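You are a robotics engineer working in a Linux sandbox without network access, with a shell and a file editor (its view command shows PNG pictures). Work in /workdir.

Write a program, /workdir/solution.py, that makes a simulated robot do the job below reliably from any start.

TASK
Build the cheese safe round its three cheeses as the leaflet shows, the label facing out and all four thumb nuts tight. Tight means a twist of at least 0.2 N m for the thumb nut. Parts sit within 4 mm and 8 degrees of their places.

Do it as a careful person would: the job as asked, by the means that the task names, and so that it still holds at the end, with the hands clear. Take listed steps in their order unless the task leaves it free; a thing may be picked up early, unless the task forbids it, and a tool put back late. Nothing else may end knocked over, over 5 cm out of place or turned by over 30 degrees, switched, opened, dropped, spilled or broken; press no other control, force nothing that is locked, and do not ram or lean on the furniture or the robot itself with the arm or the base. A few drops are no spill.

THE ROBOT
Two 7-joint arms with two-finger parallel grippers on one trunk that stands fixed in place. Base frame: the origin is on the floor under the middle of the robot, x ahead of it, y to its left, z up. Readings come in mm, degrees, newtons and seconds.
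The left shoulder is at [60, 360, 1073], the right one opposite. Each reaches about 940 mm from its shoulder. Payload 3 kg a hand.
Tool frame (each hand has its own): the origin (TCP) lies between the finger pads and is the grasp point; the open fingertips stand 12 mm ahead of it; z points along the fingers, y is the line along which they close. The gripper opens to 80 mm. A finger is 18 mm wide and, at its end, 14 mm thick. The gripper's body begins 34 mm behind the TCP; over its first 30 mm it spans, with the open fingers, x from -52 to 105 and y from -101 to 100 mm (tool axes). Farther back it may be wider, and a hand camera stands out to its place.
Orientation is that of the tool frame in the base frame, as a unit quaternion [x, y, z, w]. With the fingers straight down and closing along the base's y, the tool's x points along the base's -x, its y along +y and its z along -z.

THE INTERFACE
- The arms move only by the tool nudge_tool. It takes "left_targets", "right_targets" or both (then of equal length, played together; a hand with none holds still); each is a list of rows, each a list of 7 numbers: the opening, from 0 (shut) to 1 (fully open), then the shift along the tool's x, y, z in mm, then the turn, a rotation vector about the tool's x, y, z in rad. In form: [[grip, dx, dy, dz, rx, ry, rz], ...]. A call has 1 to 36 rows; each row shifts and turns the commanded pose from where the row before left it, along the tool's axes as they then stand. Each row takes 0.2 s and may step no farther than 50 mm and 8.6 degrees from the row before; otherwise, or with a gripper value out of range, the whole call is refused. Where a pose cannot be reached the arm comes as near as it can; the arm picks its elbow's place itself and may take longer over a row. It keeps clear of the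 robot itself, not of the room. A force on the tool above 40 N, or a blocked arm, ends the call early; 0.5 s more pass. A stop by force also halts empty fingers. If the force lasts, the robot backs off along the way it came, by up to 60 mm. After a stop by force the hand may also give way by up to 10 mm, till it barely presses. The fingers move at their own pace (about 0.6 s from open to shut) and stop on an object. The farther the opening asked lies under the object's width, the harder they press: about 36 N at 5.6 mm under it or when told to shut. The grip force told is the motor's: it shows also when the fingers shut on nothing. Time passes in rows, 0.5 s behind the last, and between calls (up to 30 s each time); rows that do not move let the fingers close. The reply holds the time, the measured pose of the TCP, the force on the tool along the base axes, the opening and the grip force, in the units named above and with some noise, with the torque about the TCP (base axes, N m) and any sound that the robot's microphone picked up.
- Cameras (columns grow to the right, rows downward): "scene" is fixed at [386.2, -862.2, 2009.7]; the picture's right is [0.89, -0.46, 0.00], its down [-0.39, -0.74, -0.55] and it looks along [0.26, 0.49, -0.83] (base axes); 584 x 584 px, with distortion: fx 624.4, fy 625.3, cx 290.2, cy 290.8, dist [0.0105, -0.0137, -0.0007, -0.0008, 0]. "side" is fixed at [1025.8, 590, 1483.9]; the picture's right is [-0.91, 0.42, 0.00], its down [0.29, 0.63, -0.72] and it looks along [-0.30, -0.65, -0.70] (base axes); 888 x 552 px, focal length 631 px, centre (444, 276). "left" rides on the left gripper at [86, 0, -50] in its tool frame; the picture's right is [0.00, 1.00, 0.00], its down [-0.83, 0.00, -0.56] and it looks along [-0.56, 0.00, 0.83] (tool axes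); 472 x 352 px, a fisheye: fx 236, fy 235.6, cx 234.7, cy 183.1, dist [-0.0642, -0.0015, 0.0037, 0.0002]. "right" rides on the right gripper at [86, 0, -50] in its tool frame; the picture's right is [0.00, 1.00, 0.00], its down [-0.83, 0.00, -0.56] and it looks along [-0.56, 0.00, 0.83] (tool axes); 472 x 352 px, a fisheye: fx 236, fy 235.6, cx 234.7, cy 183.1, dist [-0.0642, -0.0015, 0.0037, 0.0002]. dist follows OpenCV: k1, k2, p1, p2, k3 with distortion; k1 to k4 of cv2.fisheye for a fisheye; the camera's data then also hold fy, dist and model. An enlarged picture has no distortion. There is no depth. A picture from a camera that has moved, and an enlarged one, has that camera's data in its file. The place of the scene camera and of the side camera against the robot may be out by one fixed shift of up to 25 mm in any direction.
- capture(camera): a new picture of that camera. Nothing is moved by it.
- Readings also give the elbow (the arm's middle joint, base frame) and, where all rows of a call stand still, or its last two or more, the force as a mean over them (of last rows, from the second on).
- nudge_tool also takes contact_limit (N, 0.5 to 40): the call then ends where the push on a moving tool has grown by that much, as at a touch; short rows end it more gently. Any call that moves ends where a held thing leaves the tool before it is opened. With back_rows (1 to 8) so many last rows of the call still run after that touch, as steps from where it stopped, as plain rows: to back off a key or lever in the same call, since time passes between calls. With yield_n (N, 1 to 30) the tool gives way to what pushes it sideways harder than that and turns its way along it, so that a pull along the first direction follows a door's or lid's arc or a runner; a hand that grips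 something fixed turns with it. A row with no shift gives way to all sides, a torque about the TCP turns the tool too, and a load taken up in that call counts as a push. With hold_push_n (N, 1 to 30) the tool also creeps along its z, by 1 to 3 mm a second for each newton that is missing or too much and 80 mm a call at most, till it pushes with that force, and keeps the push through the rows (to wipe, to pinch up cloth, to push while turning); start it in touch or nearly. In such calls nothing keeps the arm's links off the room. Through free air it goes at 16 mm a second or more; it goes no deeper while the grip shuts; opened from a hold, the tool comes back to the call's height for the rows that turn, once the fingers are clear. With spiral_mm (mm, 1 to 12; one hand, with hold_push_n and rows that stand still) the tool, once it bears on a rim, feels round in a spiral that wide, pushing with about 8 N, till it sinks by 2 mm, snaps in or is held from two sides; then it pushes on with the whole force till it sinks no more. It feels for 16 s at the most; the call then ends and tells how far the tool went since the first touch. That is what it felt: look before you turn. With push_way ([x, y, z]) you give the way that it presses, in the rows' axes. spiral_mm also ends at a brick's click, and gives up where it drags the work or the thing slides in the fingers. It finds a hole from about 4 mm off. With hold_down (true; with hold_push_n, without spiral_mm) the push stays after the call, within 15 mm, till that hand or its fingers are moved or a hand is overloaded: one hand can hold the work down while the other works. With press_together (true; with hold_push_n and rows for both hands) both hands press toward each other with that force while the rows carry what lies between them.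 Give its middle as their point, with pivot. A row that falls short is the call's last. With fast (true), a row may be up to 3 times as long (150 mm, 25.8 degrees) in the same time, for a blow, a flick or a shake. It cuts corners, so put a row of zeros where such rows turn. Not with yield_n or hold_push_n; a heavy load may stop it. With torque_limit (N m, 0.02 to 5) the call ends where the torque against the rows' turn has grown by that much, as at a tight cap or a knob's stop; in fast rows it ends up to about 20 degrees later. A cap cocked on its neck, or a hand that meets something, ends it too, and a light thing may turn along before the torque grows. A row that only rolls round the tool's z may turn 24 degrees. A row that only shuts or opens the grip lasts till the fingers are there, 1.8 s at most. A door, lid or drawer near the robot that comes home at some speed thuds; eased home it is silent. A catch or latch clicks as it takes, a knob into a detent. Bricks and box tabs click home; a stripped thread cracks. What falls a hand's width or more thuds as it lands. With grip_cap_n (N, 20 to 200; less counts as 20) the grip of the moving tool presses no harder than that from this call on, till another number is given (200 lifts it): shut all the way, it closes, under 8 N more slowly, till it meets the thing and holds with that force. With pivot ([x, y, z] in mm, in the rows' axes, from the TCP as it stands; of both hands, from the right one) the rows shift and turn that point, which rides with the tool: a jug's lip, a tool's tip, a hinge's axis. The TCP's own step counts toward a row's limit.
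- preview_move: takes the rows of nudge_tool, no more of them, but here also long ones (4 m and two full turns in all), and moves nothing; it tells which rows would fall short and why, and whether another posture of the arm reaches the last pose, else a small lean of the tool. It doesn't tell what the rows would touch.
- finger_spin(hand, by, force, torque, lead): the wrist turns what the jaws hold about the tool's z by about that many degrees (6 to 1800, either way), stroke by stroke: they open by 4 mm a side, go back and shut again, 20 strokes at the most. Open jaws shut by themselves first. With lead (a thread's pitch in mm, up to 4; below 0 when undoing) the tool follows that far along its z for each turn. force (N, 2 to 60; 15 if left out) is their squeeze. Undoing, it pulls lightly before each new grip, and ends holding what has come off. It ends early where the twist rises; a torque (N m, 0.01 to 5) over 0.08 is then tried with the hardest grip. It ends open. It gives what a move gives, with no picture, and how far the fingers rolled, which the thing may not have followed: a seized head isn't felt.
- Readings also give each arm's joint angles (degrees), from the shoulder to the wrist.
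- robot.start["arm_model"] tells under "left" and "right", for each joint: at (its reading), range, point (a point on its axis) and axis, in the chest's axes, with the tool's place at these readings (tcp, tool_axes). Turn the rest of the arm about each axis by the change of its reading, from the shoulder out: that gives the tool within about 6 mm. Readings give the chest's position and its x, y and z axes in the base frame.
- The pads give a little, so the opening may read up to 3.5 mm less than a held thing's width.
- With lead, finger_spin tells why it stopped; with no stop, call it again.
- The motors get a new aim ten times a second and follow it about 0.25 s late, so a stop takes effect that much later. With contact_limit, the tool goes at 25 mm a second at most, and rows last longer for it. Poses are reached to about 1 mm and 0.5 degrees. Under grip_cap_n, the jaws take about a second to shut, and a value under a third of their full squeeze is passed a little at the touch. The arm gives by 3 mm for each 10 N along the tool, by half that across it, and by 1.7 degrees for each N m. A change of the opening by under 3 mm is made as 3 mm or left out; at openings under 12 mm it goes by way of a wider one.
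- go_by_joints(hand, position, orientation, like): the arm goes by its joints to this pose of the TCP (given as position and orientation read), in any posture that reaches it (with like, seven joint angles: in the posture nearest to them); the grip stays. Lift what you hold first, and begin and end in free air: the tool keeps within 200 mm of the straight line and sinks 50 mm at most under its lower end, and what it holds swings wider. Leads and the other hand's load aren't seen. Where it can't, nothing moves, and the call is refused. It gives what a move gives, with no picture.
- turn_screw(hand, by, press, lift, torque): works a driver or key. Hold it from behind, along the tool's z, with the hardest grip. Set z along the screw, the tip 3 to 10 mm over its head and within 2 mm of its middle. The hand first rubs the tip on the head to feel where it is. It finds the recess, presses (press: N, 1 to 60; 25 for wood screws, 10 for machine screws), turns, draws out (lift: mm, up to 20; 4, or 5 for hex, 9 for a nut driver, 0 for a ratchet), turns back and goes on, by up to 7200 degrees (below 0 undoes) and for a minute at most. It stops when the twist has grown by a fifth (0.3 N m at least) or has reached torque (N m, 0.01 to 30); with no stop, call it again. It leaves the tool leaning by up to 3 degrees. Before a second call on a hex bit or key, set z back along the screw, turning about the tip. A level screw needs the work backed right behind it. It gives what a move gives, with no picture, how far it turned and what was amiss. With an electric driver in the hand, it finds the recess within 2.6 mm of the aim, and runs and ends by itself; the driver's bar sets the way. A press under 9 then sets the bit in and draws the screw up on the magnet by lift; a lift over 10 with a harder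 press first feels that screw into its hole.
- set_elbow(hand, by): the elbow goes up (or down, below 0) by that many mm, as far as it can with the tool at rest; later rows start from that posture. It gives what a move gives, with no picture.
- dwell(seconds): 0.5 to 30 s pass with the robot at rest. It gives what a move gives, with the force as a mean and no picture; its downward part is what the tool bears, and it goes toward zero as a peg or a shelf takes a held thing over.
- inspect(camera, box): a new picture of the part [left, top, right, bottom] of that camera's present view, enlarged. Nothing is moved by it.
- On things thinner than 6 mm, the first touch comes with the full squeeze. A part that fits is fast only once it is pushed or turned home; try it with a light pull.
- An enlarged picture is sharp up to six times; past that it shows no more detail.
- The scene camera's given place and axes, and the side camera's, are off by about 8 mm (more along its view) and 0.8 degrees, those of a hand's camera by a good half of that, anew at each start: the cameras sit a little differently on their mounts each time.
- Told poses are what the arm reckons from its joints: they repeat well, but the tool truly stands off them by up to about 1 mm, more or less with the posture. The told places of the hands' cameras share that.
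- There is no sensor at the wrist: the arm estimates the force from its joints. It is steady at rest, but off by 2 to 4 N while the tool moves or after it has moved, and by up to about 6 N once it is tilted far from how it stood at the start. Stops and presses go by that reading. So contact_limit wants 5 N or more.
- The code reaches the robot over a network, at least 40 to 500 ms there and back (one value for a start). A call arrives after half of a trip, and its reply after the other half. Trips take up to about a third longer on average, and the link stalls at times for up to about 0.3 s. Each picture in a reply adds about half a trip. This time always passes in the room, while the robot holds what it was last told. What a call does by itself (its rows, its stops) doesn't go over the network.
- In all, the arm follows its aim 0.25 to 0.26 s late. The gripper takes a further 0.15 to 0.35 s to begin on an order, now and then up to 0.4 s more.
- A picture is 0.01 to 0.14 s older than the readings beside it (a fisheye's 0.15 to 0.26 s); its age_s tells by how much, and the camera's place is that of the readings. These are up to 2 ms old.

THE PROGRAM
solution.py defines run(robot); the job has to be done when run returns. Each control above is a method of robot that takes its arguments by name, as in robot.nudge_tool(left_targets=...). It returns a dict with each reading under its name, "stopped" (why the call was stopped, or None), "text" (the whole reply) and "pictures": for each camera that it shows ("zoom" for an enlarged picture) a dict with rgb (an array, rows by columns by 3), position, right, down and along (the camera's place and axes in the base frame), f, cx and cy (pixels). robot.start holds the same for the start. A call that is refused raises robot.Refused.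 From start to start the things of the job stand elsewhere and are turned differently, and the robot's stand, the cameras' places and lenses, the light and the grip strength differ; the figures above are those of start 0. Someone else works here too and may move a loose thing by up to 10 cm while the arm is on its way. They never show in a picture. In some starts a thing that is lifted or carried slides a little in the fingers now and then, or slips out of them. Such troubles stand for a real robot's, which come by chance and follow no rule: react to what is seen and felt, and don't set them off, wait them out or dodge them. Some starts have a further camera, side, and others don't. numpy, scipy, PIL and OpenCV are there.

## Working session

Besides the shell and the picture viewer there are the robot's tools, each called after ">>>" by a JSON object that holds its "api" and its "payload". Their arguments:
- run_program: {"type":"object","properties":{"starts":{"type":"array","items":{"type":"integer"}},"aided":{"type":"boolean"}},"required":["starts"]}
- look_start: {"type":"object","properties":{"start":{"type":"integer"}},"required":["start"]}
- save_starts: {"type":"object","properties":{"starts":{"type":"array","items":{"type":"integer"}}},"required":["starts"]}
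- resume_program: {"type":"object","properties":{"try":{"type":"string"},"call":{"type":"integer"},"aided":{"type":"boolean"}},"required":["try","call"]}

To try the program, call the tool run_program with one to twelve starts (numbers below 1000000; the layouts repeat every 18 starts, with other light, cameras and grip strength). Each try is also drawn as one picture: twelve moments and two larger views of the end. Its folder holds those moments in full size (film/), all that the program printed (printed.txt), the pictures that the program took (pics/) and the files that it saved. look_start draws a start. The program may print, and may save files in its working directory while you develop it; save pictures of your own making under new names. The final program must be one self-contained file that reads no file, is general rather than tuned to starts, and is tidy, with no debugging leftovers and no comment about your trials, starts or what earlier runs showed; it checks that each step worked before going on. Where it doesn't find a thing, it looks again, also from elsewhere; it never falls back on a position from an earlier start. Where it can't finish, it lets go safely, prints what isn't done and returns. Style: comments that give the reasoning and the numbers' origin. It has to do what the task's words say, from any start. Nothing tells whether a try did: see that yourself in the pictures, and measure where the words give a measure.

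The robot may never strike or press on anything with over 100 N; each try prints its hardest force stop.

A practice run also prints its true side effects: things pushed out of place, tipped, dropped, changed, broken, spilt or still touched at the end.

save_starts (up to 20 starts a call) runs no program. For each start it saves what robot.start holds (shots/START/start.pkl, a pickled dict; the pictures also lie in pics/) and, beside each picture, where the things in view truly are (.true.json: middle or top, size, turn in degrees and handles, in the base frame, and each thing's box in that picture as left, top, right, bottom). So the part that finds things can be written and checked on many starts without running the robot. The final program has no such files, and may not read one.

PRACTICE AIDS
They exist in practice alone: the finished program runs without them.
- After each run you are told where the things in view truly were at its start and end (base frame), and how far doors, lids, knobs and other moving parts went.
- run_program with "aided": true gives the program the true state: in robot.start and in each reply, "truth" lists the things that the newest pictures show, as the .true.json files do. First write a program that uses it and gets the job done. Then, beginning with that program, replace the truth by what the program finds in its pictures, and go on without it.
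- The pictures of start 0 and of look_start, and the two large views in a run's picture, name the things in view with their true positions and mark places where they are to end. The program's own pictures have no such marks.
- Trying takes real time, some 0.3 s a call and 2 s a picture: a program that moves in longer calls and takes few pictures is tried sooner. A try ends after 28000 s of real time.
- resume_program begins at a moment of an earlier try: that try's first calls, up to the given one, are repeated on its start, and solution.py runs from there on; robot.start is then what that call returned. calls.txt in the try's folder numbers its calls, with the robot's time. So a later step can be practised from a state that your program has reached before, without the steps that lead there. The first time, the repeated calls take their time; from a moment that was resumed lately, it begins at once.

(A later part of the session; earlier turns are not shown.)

```bash
cd /workdir; ls; wc dev/*.py; cat dev/geo.py dev/shapes.py
```

```text
dev
pics
runs
shots
solution.py
start0
   135    783   6580 dev/arms.py
   330   1720  14995 dev/bench.py
    16     59    944 dev/build.py
   489   2803  24325 dev/builder.py
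    51    171   2664 dev/devtools.py
    30     39   1366 dev/e1.py
    42     70   2020 dev/e2.py
    15     23    598 dev/e3.py
    28     74   2463 dev/e4.py
    20     68   1462 dev/e5.py
    70    259   3879 dev/fake.py
   181   1125   9310 dev/finder.py
    76    214   1976 dev/geo.py
    56    182   3166 dev/lib0.py
     9     48    524 dev/load.py
     9     45    661 dev/m1.py
    23     93   1516 dev/m2.py
    33    105   2519 dev/m3.py
    17     39    882 dev/m4.py
    17     51   1021 dev/m5.py
    65    156   4134 dev/meas.py
    13     39    640 dev/mont.py
    23     75   1166 dev/rec.py
   209   1300   9793 dev/shapes.py
     6     17    270 dev/t1.py
    12     65    760 dev/t2.py
     6     18    349 dev/t3.py
    18     49   1202 dev/t4.py
    19     59   1166 dev/t5.py
    17     52   1181 dev/t6.py
    12     43    668 dev/t7.py
    26    119   1538 dev/v1.py
    31    133   1995 dev/v2.py
    39    160   2205 dev/v3.py
    25    103   1480 dev/v4.py
    13     64    975 dev/v5.py
   312   1944  15483 dev/vision.py
    73    251   3722 dev/wrapdev.py
     6     16    178 dev/x1.py
    52    119   3123 dev/x2.py
  2624  12753 134899 total
from functools import partial

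import cv2
import numpy as np
from scipy.sparse import coo_matrix
from scipy.sparse.csgraph import dijkstra
from scipy.spatial import cKDTree
from scipy.spatial.transform import Rotation

# ----------------------------------------------------------------------------
# Poses: 4 x 4 matrices in the base frame, mm
# ----------------------------------------------------------------------------

UP = np.array([0.0, 0.0, 1.0])


def frame(position=(0, 0, 0), axes=np.eye(3)):
    pose = np.eye(4)
    pose[:3, :3], pose[:3, 3] = axes, position
    return pose


def turn(axis, degrees):
    return frame(axes=Rotation.from_euler(axis, degrees, degrees=True).as_matrix())


def shift(x=0.0, y=0.0, z=0.0):
    return frame((x, y, z))


def placed(x, y, z, yaw):
    return shift(x, y, z) @ turn("z", yaw)


def from_step(step):
    """The pose of a small step: three shifts, then a rotation vector."""
    return frame(step[:3], Rotation.from_rotvec(step[3:]).as_matrix())


def to_step(pose):
    return np.r_[pose[:3, 3], Rotation.from_matrix(pose[:3, :3]).as_rotvec()]


def inverse(pose):
    return frame(-pose[:3, :3].T @ pose[:3, 3], pose[:3, :3].T)


def apply(pose, points):
    return np.asarray(points, float) @ pose[:3, :3].T + pose[:3, 3]


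def wrap(degrees):
    return (degrees + 180.0) % 360.0 - 180.0


def yaw_of(pose):
    return float(np.degrees(np.arctan2(pose[1, 0], pose[0, 0])))


def tilt_of(pose):
    return float(np.degrees(np.arccos(np.clip(pose[2, 2], -1, 1))))


def gap(a, b):
    """Distance (mm) and angle (degrees) between two poses."""
    step = to_step(inverse(a) @ b)
    return float(np.linalg.norm(step[:3])), float(np.degrees(np.linalg.norm(step[3:])))


def between(a, b, share):
    return a @ from_step(share * to_step(inverse(a) @ b))


def corners(low, high):
    return np.array([[x, y, z] for x in (low[0], high[0]) for y in (low[1], high[1])
                     for z in (low[2], high[2])], float)


# ----------------------------------------------------------------------------
# The parts. Sizes are measured from enlarged pictures; each part's origin is
# the middle of its underside.
# ----------------------------------------------------------------------------

TABLE = 740.0                       # height of the table top
TABLE_AREA = ((550, -750), (990, 550))   # its usable part; the leaflet stands behind
FLOOR, DECK, ROD_TOP = 14.0, 20.0, 166.0  # base: recess and sockets, top face, rod tips
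RODS = [(95, 70), (-95, 70), (95, -70), (-95, -70)]
POST_HEIGHT, PANEL_HEIGHT, SLAT_TOP = 130.0, 123.0, 10.8
EAVES = FLOOR + POST_HEIGHT         # the roof lies on the posts
SLATE_TOP, STAND_FLOOR = 8.0, 8.0   # what the cheeses and the panels stand on at first


def outline(points, z):
    return [((*a, z), (*b, z)) for a, b in zip(points, points[1:] + points[:1])]


def rectangle(half_x, half_y, z, at=(0, 0)):
    return outline([(at[0] + sx * half_x, at[1] + sy * half_y)
                    for sx, sy in ((-1, -1), (1, -1), (1, 1), (-1, 1))], z)


def circle(radius, z, at=(0, 0)):
    angles = np.arange(16) * np.pi / 8
    return outline([(at[0] + radius * np.cos(a), at[1] + radius * np.sin(a)) for a in angles], z)


def block(half_x, half_y, low, high, at=(0, 0)):
    return (at[0] - half_x, at[1] - half_y, low), (at[0] + half_x, at[1] + half_y, high)


def uprights(points, low, high):
    return [((*p, low), (*p, high)) for p in points]


def block_edges(half_x, half_y, low, high, at=(0, 0)):
    foot = rectangle(half_x, half_y, low, at)
    return foot + rectangle(half_x, half_y, high, at) + uprights([a[:2] for a, _ in foot], low, high)


def along_edges(edges, spacing):
    """Points on the edges, with the edges' directions there."""
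    points, directions = [np.zeros((0, 3))], [np.zeros((0, 3))]
    for a, b in np.array(edges, float):
        length = np.linalg.norm(b - a)
        count = max(1, round(length / spacing))
        points.append(a + np.outer((np.arange(count) + 0.5) / count, b - a))
        directions.append(np.tile((b - a) / length, (count, 1)))
    return np.vstack(points), np.vstack(directions)


def lattice(low, high, spacing):
    ticks = [np.linspace(a, b, int(np.ceil((b - a) / spacing)) + 1) for a, b in zip(low, high)]
    return np.stack(np.meshgrid(*ticks, indexing="ij"), -1).reshape(-1, len(ticks))


def skin_of(boxes, spacing=7.0):
    """Points on the faces of boxes; they stand for them in clearance checks."""
    points = []
    for low, high in boxes:
        inner = lattice(low, high, spacing)
        points.append(inner[(np.isclose(inner, low) | np.isclose(inner, high)).any(1)])
    return np.vstack(points)


class Shape:
    """Boxes hide things and are in the way, edges are what a picture shows.
    Rounds are turned bodies (x, y, [(radius, z), ...]), seen by their outline.
    `face_edges` lie on a thin part's faces and run together when it is seen edge-on.
    `top` is the height of the face seen from above, `bore` the radius kept
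    clear of its dark middle, `period` the turn after which it looks the same."""

    def __init__(self, boxes=(), edges=(), rounds=(), face_edges=(), spacing=5.0,
                 top=None, colour=None, bore=0.0, period=180):
        self.boxes = np.array(boxes, float).reshape(-1, 2, 3)
        self.points, self.directions = along_edges(edges, spacing)
        self.on_faces = along_edges(face_edges, spacing)
        self.spacing, self.top, self.colour, self.bore, self.period = spacing, top, colour, bore, period
        angles = np.arange(40) * np.pi / 20
        self.rounds = [np.array([(x + r * np.cos(a), y + r * np.sin(a), z)
                                 for r, z in profile for a in angles]) for x, y, profile in rounds]
        around = [(body.min(0), body.max(0)) for body in self.rounds]
        self.bulk = np.array(list(self.boxes) + around)
        self.low, self.high = self.bulk[:, 0].min(0), self.bulk[:, 1].max(0)
        self.skin = skin_of(self.bulk)

    def seen_from(self, eye):
        """Edge points and directions for an eye at this place of the shape's frame."""
        points, directions = [self.points], [self.directions]
        if abs(eye[1]) > 25:
            points.append(self.on_faces[0])
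            directions.append(self.on_faces[1])
        for body in self.rounds:
            rays = body - eye
            ahead = rays.mean(0) / np.linalg.norm(rays.mean(0))
            across = np.linalg.svd(ahead[None])[2][1:]
            flat = rays @ across.T / np.maximum(rays @ ahead, 1.0)[:, None]
            rim = body[cv2.convexHull((1000 * flat).astype(np.float32), returnPoints=False)[:, 0]]
            more = along_edges(list(zip(rim, np.roll(rim, -1, 0))), self.spacing)
            points.append(more[0])
            directions.append(more[1])
        return np.vstack(points), np.vstack(directions)


class RodEnd(Shape):
    """Only the two flanks count: the rings of a rod's tip and of its hole are too easily mixed up."""

    def seen_from(self, eye):
        points, directions = super().seen_from(eye)
        flanks = np.abs(directions[:, 2]) > 0.9
        return points[flanks], directions[flanks]


def base_shape():
    """A board's foot is lost in its shadow, so only the top's edges count."""
    edges = rectangle(118, 93, DECK) + rectangle(87.25, 46.35, DECK)
    for rod in RODS:
        edges += rectangle(13.9, 13.9, DECK, rod)
    rods = [(*rod, [(2.7, FLOOR), (2.8, ROD_TOP - 1), (2, ROD_TOP)]) for rod in RODS]
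    return Shape([block(118, 93, 0, DECK)], edges, rods, top=DECK, colour="wood")


def rack_shape():
    boxes = [block(78, 45, 0, SLAT_TOP)]
    edges = [((-76, y, SLAT_TOP), (76, y, SLAT_TOP))
             for slat in range(6) for y in (15.4 * slat - 45, 15.4 * slat - 32)]
    for end in (-82, 82):
        boxes.append(block(4, 45, 0, 28, (end, 0)))
        edges += block_edges(3.85, 44.85, 0, 27.7, (end, 0))    # the bars' edges are eased
    return Shape(boxes, edges, top=SLAT_TOP, colour="pale wood")


def post_shape():
    """The grooves, 8 wide and 6 deep, lie in the +x and +y faces."""
    section = [(-13, -13), (13, -13), (13, -4), (7, -4), (7, 4), (13, 4),
               (13, 13), (4, 13), (4, 7), (-4, 7), (-4, 13), (-13, 13)]
    edges = outline(section, POST_HEIGHT) + circle(4.05, POST_HEIGHT) + outline(section, 0)
    edges += uprights([p for p in section if 13 in np.abs(p)], 0, POST_HEIGHT)
    pieces = [(-13, -13, 7, 7), (7, -13, 13, -4), (-13, 7, -4, 13), (4, 4, 13, 13)]
    boxes = [((a, b, 0), (c, d, POST_HEIGHT)) for a, b, c, d in pieces]
    return Shape(boxes, edges, spacing=2.5, top=POST_HEIGHT, colour="wood", bore=6.0, period=360)


def panel_shape(half, colour):
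    """A frame 6 thick with rails of 14 and stiles of 20; the gauze hides nothing."""
    boxes = [block(half, 3, 0, 14), block(half, 3, 109, PANEL_HEIGHT),
             block(10, 3, 14, 109, (10 - half, 0)), block(10, 3, 14, 109, (half - 10, 0))]
    # Edge-on, as in the hand, only the corners and the top rail's joint tell where it is: more points there.
    marks = [((x, y - 0.25, z), (x, y + 0.25, z))
             for x in (-half, half) for z in (0, 109, PANEL_HEIGHT) for y in np.linspace(-1.8, 1.8, 7)]
    return Shape(boxes, block_edges(half, 3, 0, PANEL_HEIGHT) + marks, face_edges=block_edges(half - 20, 3, 14, 109),
                 spacing=4.0, top=PANEL_HEIGHT, colour=colour)


def roof_shape():
    edges = rectangle(118, 93, 10)
    for rod in RODS:
        edges += circle(4.0, 10, rod)
    return Shape([block(118, 93, 0, 10), block(45, 8, 10, 34)], edges, top=10.0, colour="wood")


def turned_shape(profile, top, colour):
    return Shape(rounds=[(0, 0, profile)], spacing=2.0, top=top, colour=colour)


SHAPES = {
    "base": base_shape(),
    "rack": rack_shape(),
    "post": post_shape(),
    "roof": roof_shape(),
    "long panel": panel_shape(87, "cream"),
    "short panel": panel_shape(62, "cream"),
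    "labelled panel": panel_shape(87, "blue"),
    "nut": turned_shape([(11.7, 0), (12.3, 0.6), (12.3, 12.8), (10.4, 15.2), (6, 17.3), (1, 18)], 13.0, "brass"),
    "goat cheese": turned_shape([(18.5, 0), (21.3, 3), (22.4, 10), (22.4, 18), (21, 27), (18, 30.5)], 20.0, "white"),
    "washed cheese": turned_shape([(19, 0), (21.3, 3), (22, 10), (22, 24), (21, 33), (18, 36)], 22.0, "orange"),
    "ashed cheese": turned_shape([(20, 0), (22, 3), (21.5, 8), (13.5, 44), (10, 47.5)], 22.0, "grey"),
    "slate": Shape([block(115, 35, 0, SLATE_TOP)], rectangle(115, 35, SLATE_TOP), top=SLATE_TOP, colour="dark"),
    "stand": Shape([block(53, 34, 0, 32)]),     # the piece of the stand under one panel
    "rod end": RodEnd(rounds=[(0, 0, [(2.95, -9), (2.95, -2)])], spacing=0.5),
}


class Part:
    """A thing with its pose: in the base frame, or in the tool frame of the hand that holds it."""

    def __init__(self, kind, pose, hand=None, shape=None):
        self.kind, self.pose, self.hand = kind, pose, hand
        self.shape = shape or SHAPES[kind]
        self.seat = None        # its pose on the base, once it is built in

    @property
    def place(self):
        return self.pose[:3, 3]


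def hand_boxes(opening):
    """The gripper in its tool frame: fingertips, fingers, body, wrist, a box
    on its back, and the camera on its stalk."""
    boxes = [block(24, 102, -48, -34), block(35, 104, -160, -48), block(46, 46, -250, -95),
             ((-52, -17, -100), (-24, 17, -40)), ((24, -6, -105), (85, 6, -56)), ((74, -13, -80), (110, 13, -39))]
    for side in (-1, 1):
        boxes.append(block(9, 7, -6, 12, (0, side * (opening / 2 + 7))))
        boxes.append(block(10.5, 10, -20, -6, (0, side * (opening / 2 + 11))))
        boxes.append(block(10.5, 13, -34, -20, (0, side * (opening / 2 + 14))))
    return np.array(boxes, float)
```

```bash
cd /workdir; cat dev/vision.py
```

```text
# ----------------------------------------------------------------------------
# Pictures, and fitting the parts' edges to them
# ----------------------------------------------------------------------------

def nominal_mount():
    """The hand camera's frame (right, down, along) in the tool frame."""
    c, s = np.cos(np.radians(34.2)), np.sin(np.radians(34.2))
    return frame((86, 0, -50), np.array([[0, 1, 0], [-c, 0, -s], [-s, 0, c]]).T)


def spread(x, y, z, rx, ry, rz):
    """Standard deviations of a step, given in mm and degrees."""
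    return np.r_[x, y, z, np.radians([rx, ry, rz])]


# How far a pose may be from the guess. A standing thing is free in its plane;
# a held one can sink and swing between the pads (tool axes).
STANDING = spread(10, 10, 0.3, 0.1, 0.1, 10)
STANDING_ROUND = spread(10, 10, 0.3, 0.1, 0.1, 0.01)
LYING = spread(10, 10, 10, 3, 3, 3)
GRIPPED = spread(0.4, 0.5, 4, 0.4, 5, 0.4)
SWUNG = spread(0.1, 0.5, 0.1, 0.4, 5, 0.4)
SEATED = spread(3, 3, 3, 1, 1, 3)
GRIPPED_ROUND = spread(2, 0.7, 3, 0.5, 3, 0.01)
HELD_OUT = spread(10, 1.5, 6, 0.7, 5, 0.7)      # a panel in the other hand, in its own axes
UNBOUND = spread(20, 20, 10, 2, 2, 10)
MOUNT_ERROR = spread(5, 5, 5, 0.6, 0.6, 0.6)        # as the robot's description gives it
ARM_ERROR = spread(0.3, 0.3, 0.3, 0.06, 0.06, 0.06)  # told against true pose, view by view


def told_pose(picture):
    return frame(picture["position"], np.column_stack([picture["right"], picture["down"], picture["along"]]))


class Camera:
    def __init__(self, hand, picture, tool):
        self.hand = hand
        self.lens = {key: value for key, value in picture.items() if key != "rgb"}
        self.told_mount = inverse(tool) @ told_pose(picture)
        self.mount = nominal_mount()    # the true one, once calibrated
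        self.table_tone = None      # the table's colour in it, as a white balance


def to_pixels(lens, points):
    """Project points that are given in the camera's frame."""
    x, y, z = points.T
    if lens.get("model") == "fisheye":
        radius = np.maximum(np.hypot(x, y), 1e-9)
        angle = np.minimum(np.arctan2(radius, z), 1.6)
        scale = angle * np.polyval(np.r_[np.array(lens["dist"])[::-1], 1.0], angle ** 2) / radius
    else:
        scale = 1 / np.maximum(z, 1e-3)
    return np.column_stack([lens["cx"] + lens["f"] * scale * x,
                            lens["cy"] + lens.get("fy", lens["f"]) * scale * y])


def blocked(eye, points, boxes):
    """Which lines of sight from the eye to the points pass through one of the boxes?"""
    if not len(boxes) or not len(points):
        return np.zeros(len(points), bool)
    rays = points - eye
    rays = np.where(np.abs(rays) < 1e-9, 1e-9, rays)[:, None]
    a, b = (boxes[:, 0] - eye) / rays, (boxes[:, 1] - eye) / rays
    enter, leave = np.minimum(a, b).max(2), np.maximum(a, b).min(2)
    return ((enter < leave) & (enter < 1) & (leave > 0)).any(1)


def grown(boxes, by):
    return boxes + np.array([[-by], [by]])


class View:
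    """One picture of a hand camera. The arm creeps by half a millimetre after
    a move, so the tool's pose is taken from the picture's own data."""

    def __init__(self, picture, camera, opening):
        self.lens = {key: value for key, value in picture.items() if key != "rgb"}
        self.rgb = cv2.GaussianBlur(picture["rgb"].astype(np.float32), (0, 0), 0.7)
        self.camera, self.tool = camera, told_pose(picture) @ inverse(camera.told_mount)
        self.error = np.eye(4)      # how far the tool truly stood off its told pose
        boxes = hand_boxes(opening)
        self.fingers = grown(np.r_[boxes[:1], boxes[6:]], 1.0)

    def eye(self):
        return self.tool @ self.error @ self.camera.mount

    def seen_pose(self, part):
        """The part's pose in the camera's frame."""
        if part.hand == self.camera.hand:
            return inverse(self.camera.mount) @ part.pose
        return inverse(self.eye()) @ part.pose

    def shows(self, points):
        """Which points (camera frame) lie in the picture and clear of the hand?"""
        pixels = to_pixels(self.lens, points)
        height, width = self.rgb.shape[:2]
        good = (points[:, 2] > 5) & (pixels > 3).all(1) & (pixels < (width - 4, height - 4)).all(1)
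        # The lens gives a round picture, 60 degrees to each side.
        good &= points[:, 2] > np.cos(np.radians(57)) * np.linalg.norm(points, axis=1)
        mount = self.camera.mount
        good[good] = ~blocked(mount[:3, 3], apply(mount, points[good]), self.fingers)
        return good

    def usable(self, pixels):
        """Which pixels show the room rather than the hand or the lens's black corners?"""
        mask = np.zeros(self.rgb.shape[:2], np.uint8)
        mask[3:-3, 3:-3] = 1
        if self.lens.get("model") == "fisheye":
            rows, columns = np.indices(mask.shape)
            mask &= np.hypot(columns - self.lens["cx"], rows - self.lens["cy"]) < 0.93 * self.lens["f"]
        for low, high in self.fingers:
            seen = apply(inverse(self.camera.mount), lattice(low, high, 12))
            outline = to_pixels(self.lens, seen[seen[:, 2] > 8]).astype(np.int32)
            cv2.fillConvexPoly(mask, cv2.convexHull(outline), 0)
        pixels = pixels.astype(np.float32)
        return cv2.remap(mask, pixels[..., 0], pixels[..., 1], cv2.INTER_NEAREST)

    def colours(self, pixels):
        pixels = np.asarray(pixels, np.float32)
        return cv2.remap(self.rgb, pixels[..., 0], pixels[..., 1], cv2.INTER_LINEAR,
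                         borderMode=cv2.BORDER_REPLICATE)


def step_jacobian(points, gradients):
    """How gradient . point changes with a small step of the points' frame."""
    return np.hstack([gradients, np.cross(points, gradients)])


class Trace:
    """The edge points of one part that one view can show, and how strong an
    edge the picture has at each distance across them."""

    def __init__(self, view, part, others, reach):
        self.view, self.part = view, part
        pose = view.seen_pose(part)
        eye = inverse(pose)[:3, 3]
        points, directions = part.shape.seen_from(eye)
        keep = view.shows(apply(pose, points))
        keep[keep] = ~blocked(eye, points[keep], grown(part.shape.boxes, -0.35))
        for other in others:
            if other is not part and keep.any():
                into = inverse(view.seen_pose(other))
                keep[keep] = ~blocked(into[:3, 3], apply(into @ pose, points[keep]), other.shape.bulk)
        rays = points - eye
        keep &= np.linalg.norm(np.cross(rays, directions), axis=1) > 0.2 * np.linalg.norm(rays, axis=1)
        self.points, directions = points[keep], directions[keep]
        self.count = len(self.points)
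        if not self.count:
            return
        seen = apply(pose, self.points)
        self.pixels = to_pixels(view.lens, seen)
        tangents = to_pixels(view.lens, apply(pose, self.points + 0.1 * directions)) - self.pixels
        tangents /= np.linalg.norm(tangents, axis=1)[:, None]
        self.normals = tangents[:, ::-1] * (1, -1)
        self.scale = view.lens["f"] / np.linalg.norm(seen, axis=1)      # pixels per mm
        width = int(min(reach * np.median(self.scale), 90)) + 3
        self.pitch = 0.5 if width < 25 else 1.0
        offsets = np.arange(-width, width + 0.1, self.pitch)
        across = self.pixels[:, None] + offsets[None, :, None] * self.normals[:, None]
        profile = sum(view.colours(across + k * tangents[:, None]) for k in (-1.5, 0, 1.5)) / 3
        # Contrast per pixel against the brightness there, so that shade and exposure don't count.
        change = np.linalg.norm(profile[:, 2:] - profile[:, :-2], axis=2) / (2 * self.pitch)
        self.strength = change / (np.linalg.norm(profile[:, 1:-1], axis=2) + 30)
        self.offsets = offsets[1:-1]

    def pick_edges(self, reach):
        """Take the likeliest edge within about `reach` mm of each point."""
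        s, rows = self.strength, np.arange(self.count)
        peak = np.zeros_like(s)
        peak[:, 1:-1] = (s[:, 1:-1] >= s[:, 2:]) & (s[:, 1:-1] > s[:, :-2])
        self.window = np.maximum(reach * self.scale, 1.5)
        nearness = np.exp(-(self.offsets / self.window[:, None]) ** 2)
        best = np.argmax(peak * np.sqrt(s) * nearness, 1).clip(1, s.shape[1] - 2)
        before, at, after = s[rows, best - 1], s[rows, best], s[rows, best + 1]
        offset = self.offsets[best] + 0.5 * self.pitch * (before - after) / np.minimum(before - 2 * at + after, -1e-9)
        self.weight = peak[rows, best] * np.clip((at - 0.008) / 0.03, 0, 1)
        self.found = self.pixels + offset.clip(-99, 99)[:, None] * self.normals

    def linearise(self):
        """Misfit in pixels, and its change with steps of the part, the mount and the tool."""
        view, part = self.view, self.part
        pose = view.seen_pose(part)
        seen = apply(pose, self.points)
        pixels = to_pixels(view.lens, seen)
        gradients = np.column_stack([((to_pixels(view.lens, seen + 0.01 * axis) - pixels) * self.normals).sum(1)
                                     for axis in np.eye(3)]) / 0.01
        mount = view.camera.mount
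        in_tool = step_jacobian(apply(mount, seen), gradients @ mount[:3, :3].T)
        if part.hand == view.camera.hand:
            by_part, by_tool = in_tool, 0 * in_tool
        else:
            by_part, by_tool = step_jacobian(self.points, gradients @ pose[:3, :3]), -in_tool
        misfit = ((pixels - self.found) * self.normals).sum(1)
        return misfit, by_part, -step_jacobian(seen, gradients), by_tool


def stepped(part, pose, step):
    """Steps of a held part are taken in the tool's axes, those of others in their own."""
    return from_step(step) @ pose if part.hand else pose @ from_step(step)


def solve(traces, priors, calibrate=False):
    """Robust least squares over the parts' poses, each view's arm error and,
    on request, the cameras' mounts. priors: {part: (guess, spread)}."""
    views = list(dict.fromkeys(t.view for t in traces))
    cameras = list(dict.fromkeys(v.camera for v in views)) if calibrate else []
    from_several_places = any(gap(view.tool, views[0].tool)[0] > 3 for view in views)
    unknowns = list(priors) + (views if from_several_places else []) + cameras
    slot = {u: slice(6 * i, 6 * i + 6) for i, u in enumerate(unknowns)}
    for _ in range(4):
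        normal, right = np.zeros((6 * len(unknowns),) * 2), np.zeros(6 * len(unknowns))
        for unknown, s in slot.items():
            if unknown in priors:
                guess, sigma = priors[unknown]
                off = unknown.pose @ inverse(guess) if unknown.hand else inverse(guess) @ unknown.pose
            elif unknown in views:
                off, sigma = unknown.error, ARM_ERROR
            else:
                off, sigma = inverse(nominal_mount()) @ unknown.mount, MOUNT_ERROR
            normal[s, s] += np.diag(sigma ** -2)
            right[s] -= to_step(off) / sigma ** 2
        for trace in traces:
            misfit, *jacobians = trace.linearise()
            # Neighbouring points share their errors, so each counts as rather uncertain.
            noise = np.hypot(0.5, 0.4 * trace.scale)
            weight = trace.weight / (noise ** 2 * (1 + (2.5 * misfit / trace.window) ** 2) ** 2)
            blocks = [(slot[u], j) for u, j in zip((trace.part, trace.view.camera, trace.view), jacobians) if u in slot]
            for s, j in blocks:
                right[s] -= j.T @ (weight * misfit)
                for t, k in blocks:
                    normal[s, t] += j.T @ (weight[:, None] * k)
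        step = np.linalg.solve(normal, right)
        for unknown, s in slot.items():
            if unknown in priors:
                unknown.pose = stepped(unknown, unknown.pose, step[s])
            elif unknown in views:
                unknown.error = unknown.error @ from_step(step[s])
            else:
                unknown.mount = unknown.mount @ from_step(step[s])


def traces_of(views, parts, others, reach):
    traces = [Trace(view, part, others, 2 * reach) for view in views for part in parts]
    traces = [t for t in traces if t.count >= 8]
    for trace in traces:
        trace.pick_edges(reach)
    return traces


def snap(part, views, others, sigma, reach):
    """Try a grid of steps in the part's three freest directions and take the
    one that lays most of its edges on edges of the pictures."""
    traces = traces_of(views, [part], others, reach)
    if not traces:
        return
    by_part = [t.linearise()[1] for t in traces]
    motion = np.sqrt(np.mean(np.vstack([j / t.scale[:, None] for j, t in zip(by_part, traces)]) ** 2, 0))
    free = np.argsort(-motion * sigma)[:3]
    limit = np.minimum(0.7 * reach / np.maximum(motion[free], 1e-9), 2.5 * sigma[free])
    counts = np.clip(np.ceil(9 * limit * motion[free] / (0.7 * reach)), 0, 9).astype(int)
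    grid = np.stack(np.meshgrid(*[np.linspace(-m, m, 2 * n + 1) for m, n in zip(limit, counts)]), -1).reshape(-1, 3)
    score, total = np.zeros(len(grid)), 0
    for trace, jacobian in zip(traces, by_part):
        some = slice(None, None, 1 + trace.count // 250)
        blur = max(1, int(0.1 * reach * np.median(trace.scale) / trace.pitch))
        strength = trace.strength[some] / (trace.strength[some] + 0.04)
        strength = cv2.blur(cv2.dilate(strength, np.ones((1, 2 * (blur // 2) + 1))), (2 * blur + 1, 1))
        index = (grid @ jacobian[some][:, free].T - trace.offsets[0]) / trace.pitch
        index = np.rint(index).astype(int).clip(0, strength.shape[1] - 1)
        score += strength[np.arange(len(strength)), index].sum(1)
        total += len(strength)
    step = np.zeros(6)
    step[free] = grid[np.argmax(score / total - 0.01 * ((grid / limit) ** 2).sum(1))]
    part.pose = stepped(part, part.pose, step)


def support(traces, part):
    """The share of the part's visible edge points that lie on an edge of the pictures."""
    hits = [t.weight * (np.abs(t.linearise()[0]) < np.maximum(0.5 * t.scale, 0.7)) for t in traces if t.part is part]
    return float(np.mean(np.concatenate(hits))) if hits else 0.0


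def fit(views, freedoms, others=(), reach=6.0, widths=(1.5, 0.8, 0.6)):
    """Fit parts ({part: spread}) that lie within `reach` mm of their poses. Returns each part's support."""
    others = list(dict.fromkeys([*others, *freedoms]))
    priors = {part: (part.pose, sigma) for part, sigma in freedoms.items()}
    for part, sigma in freedoms.items():
        for width in (reach, reach / 3):
            if width >= 2:
                snap(part, views, others, sigma, width)
    for width in widths:
        traces = traces_of(views, freedoms, others, width)
        solve(traces, priors)
    return {part: support(traces, part) for part in freedoms}


def fit_held(view, part, sigma, others):
    """Fit a part in the fingers. It may have sunk and swung since the last look, so several
    guesses are tried; the one that it hasn't moved wins a close call. Returns the support."""
    last, best, most = part.pose, part.pose, 0.0
    for swing in (0, -2, 2, -4, 4, -6, 6, -9, 9):
        for sink in np.arange(0, 2 * sigma[2], 3.5):
            part.pose = shift(z=sink) @ turn("y", swing) @ last
            found = fit([view], {part: sigma}, others, reach=0, widths=(2.5, 1.2, 0.6))[part]
            if found > most + 0.02:
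                best, most = part.pose, found
        if most > 0.93:
            break
    part.pose = best
    return most
```

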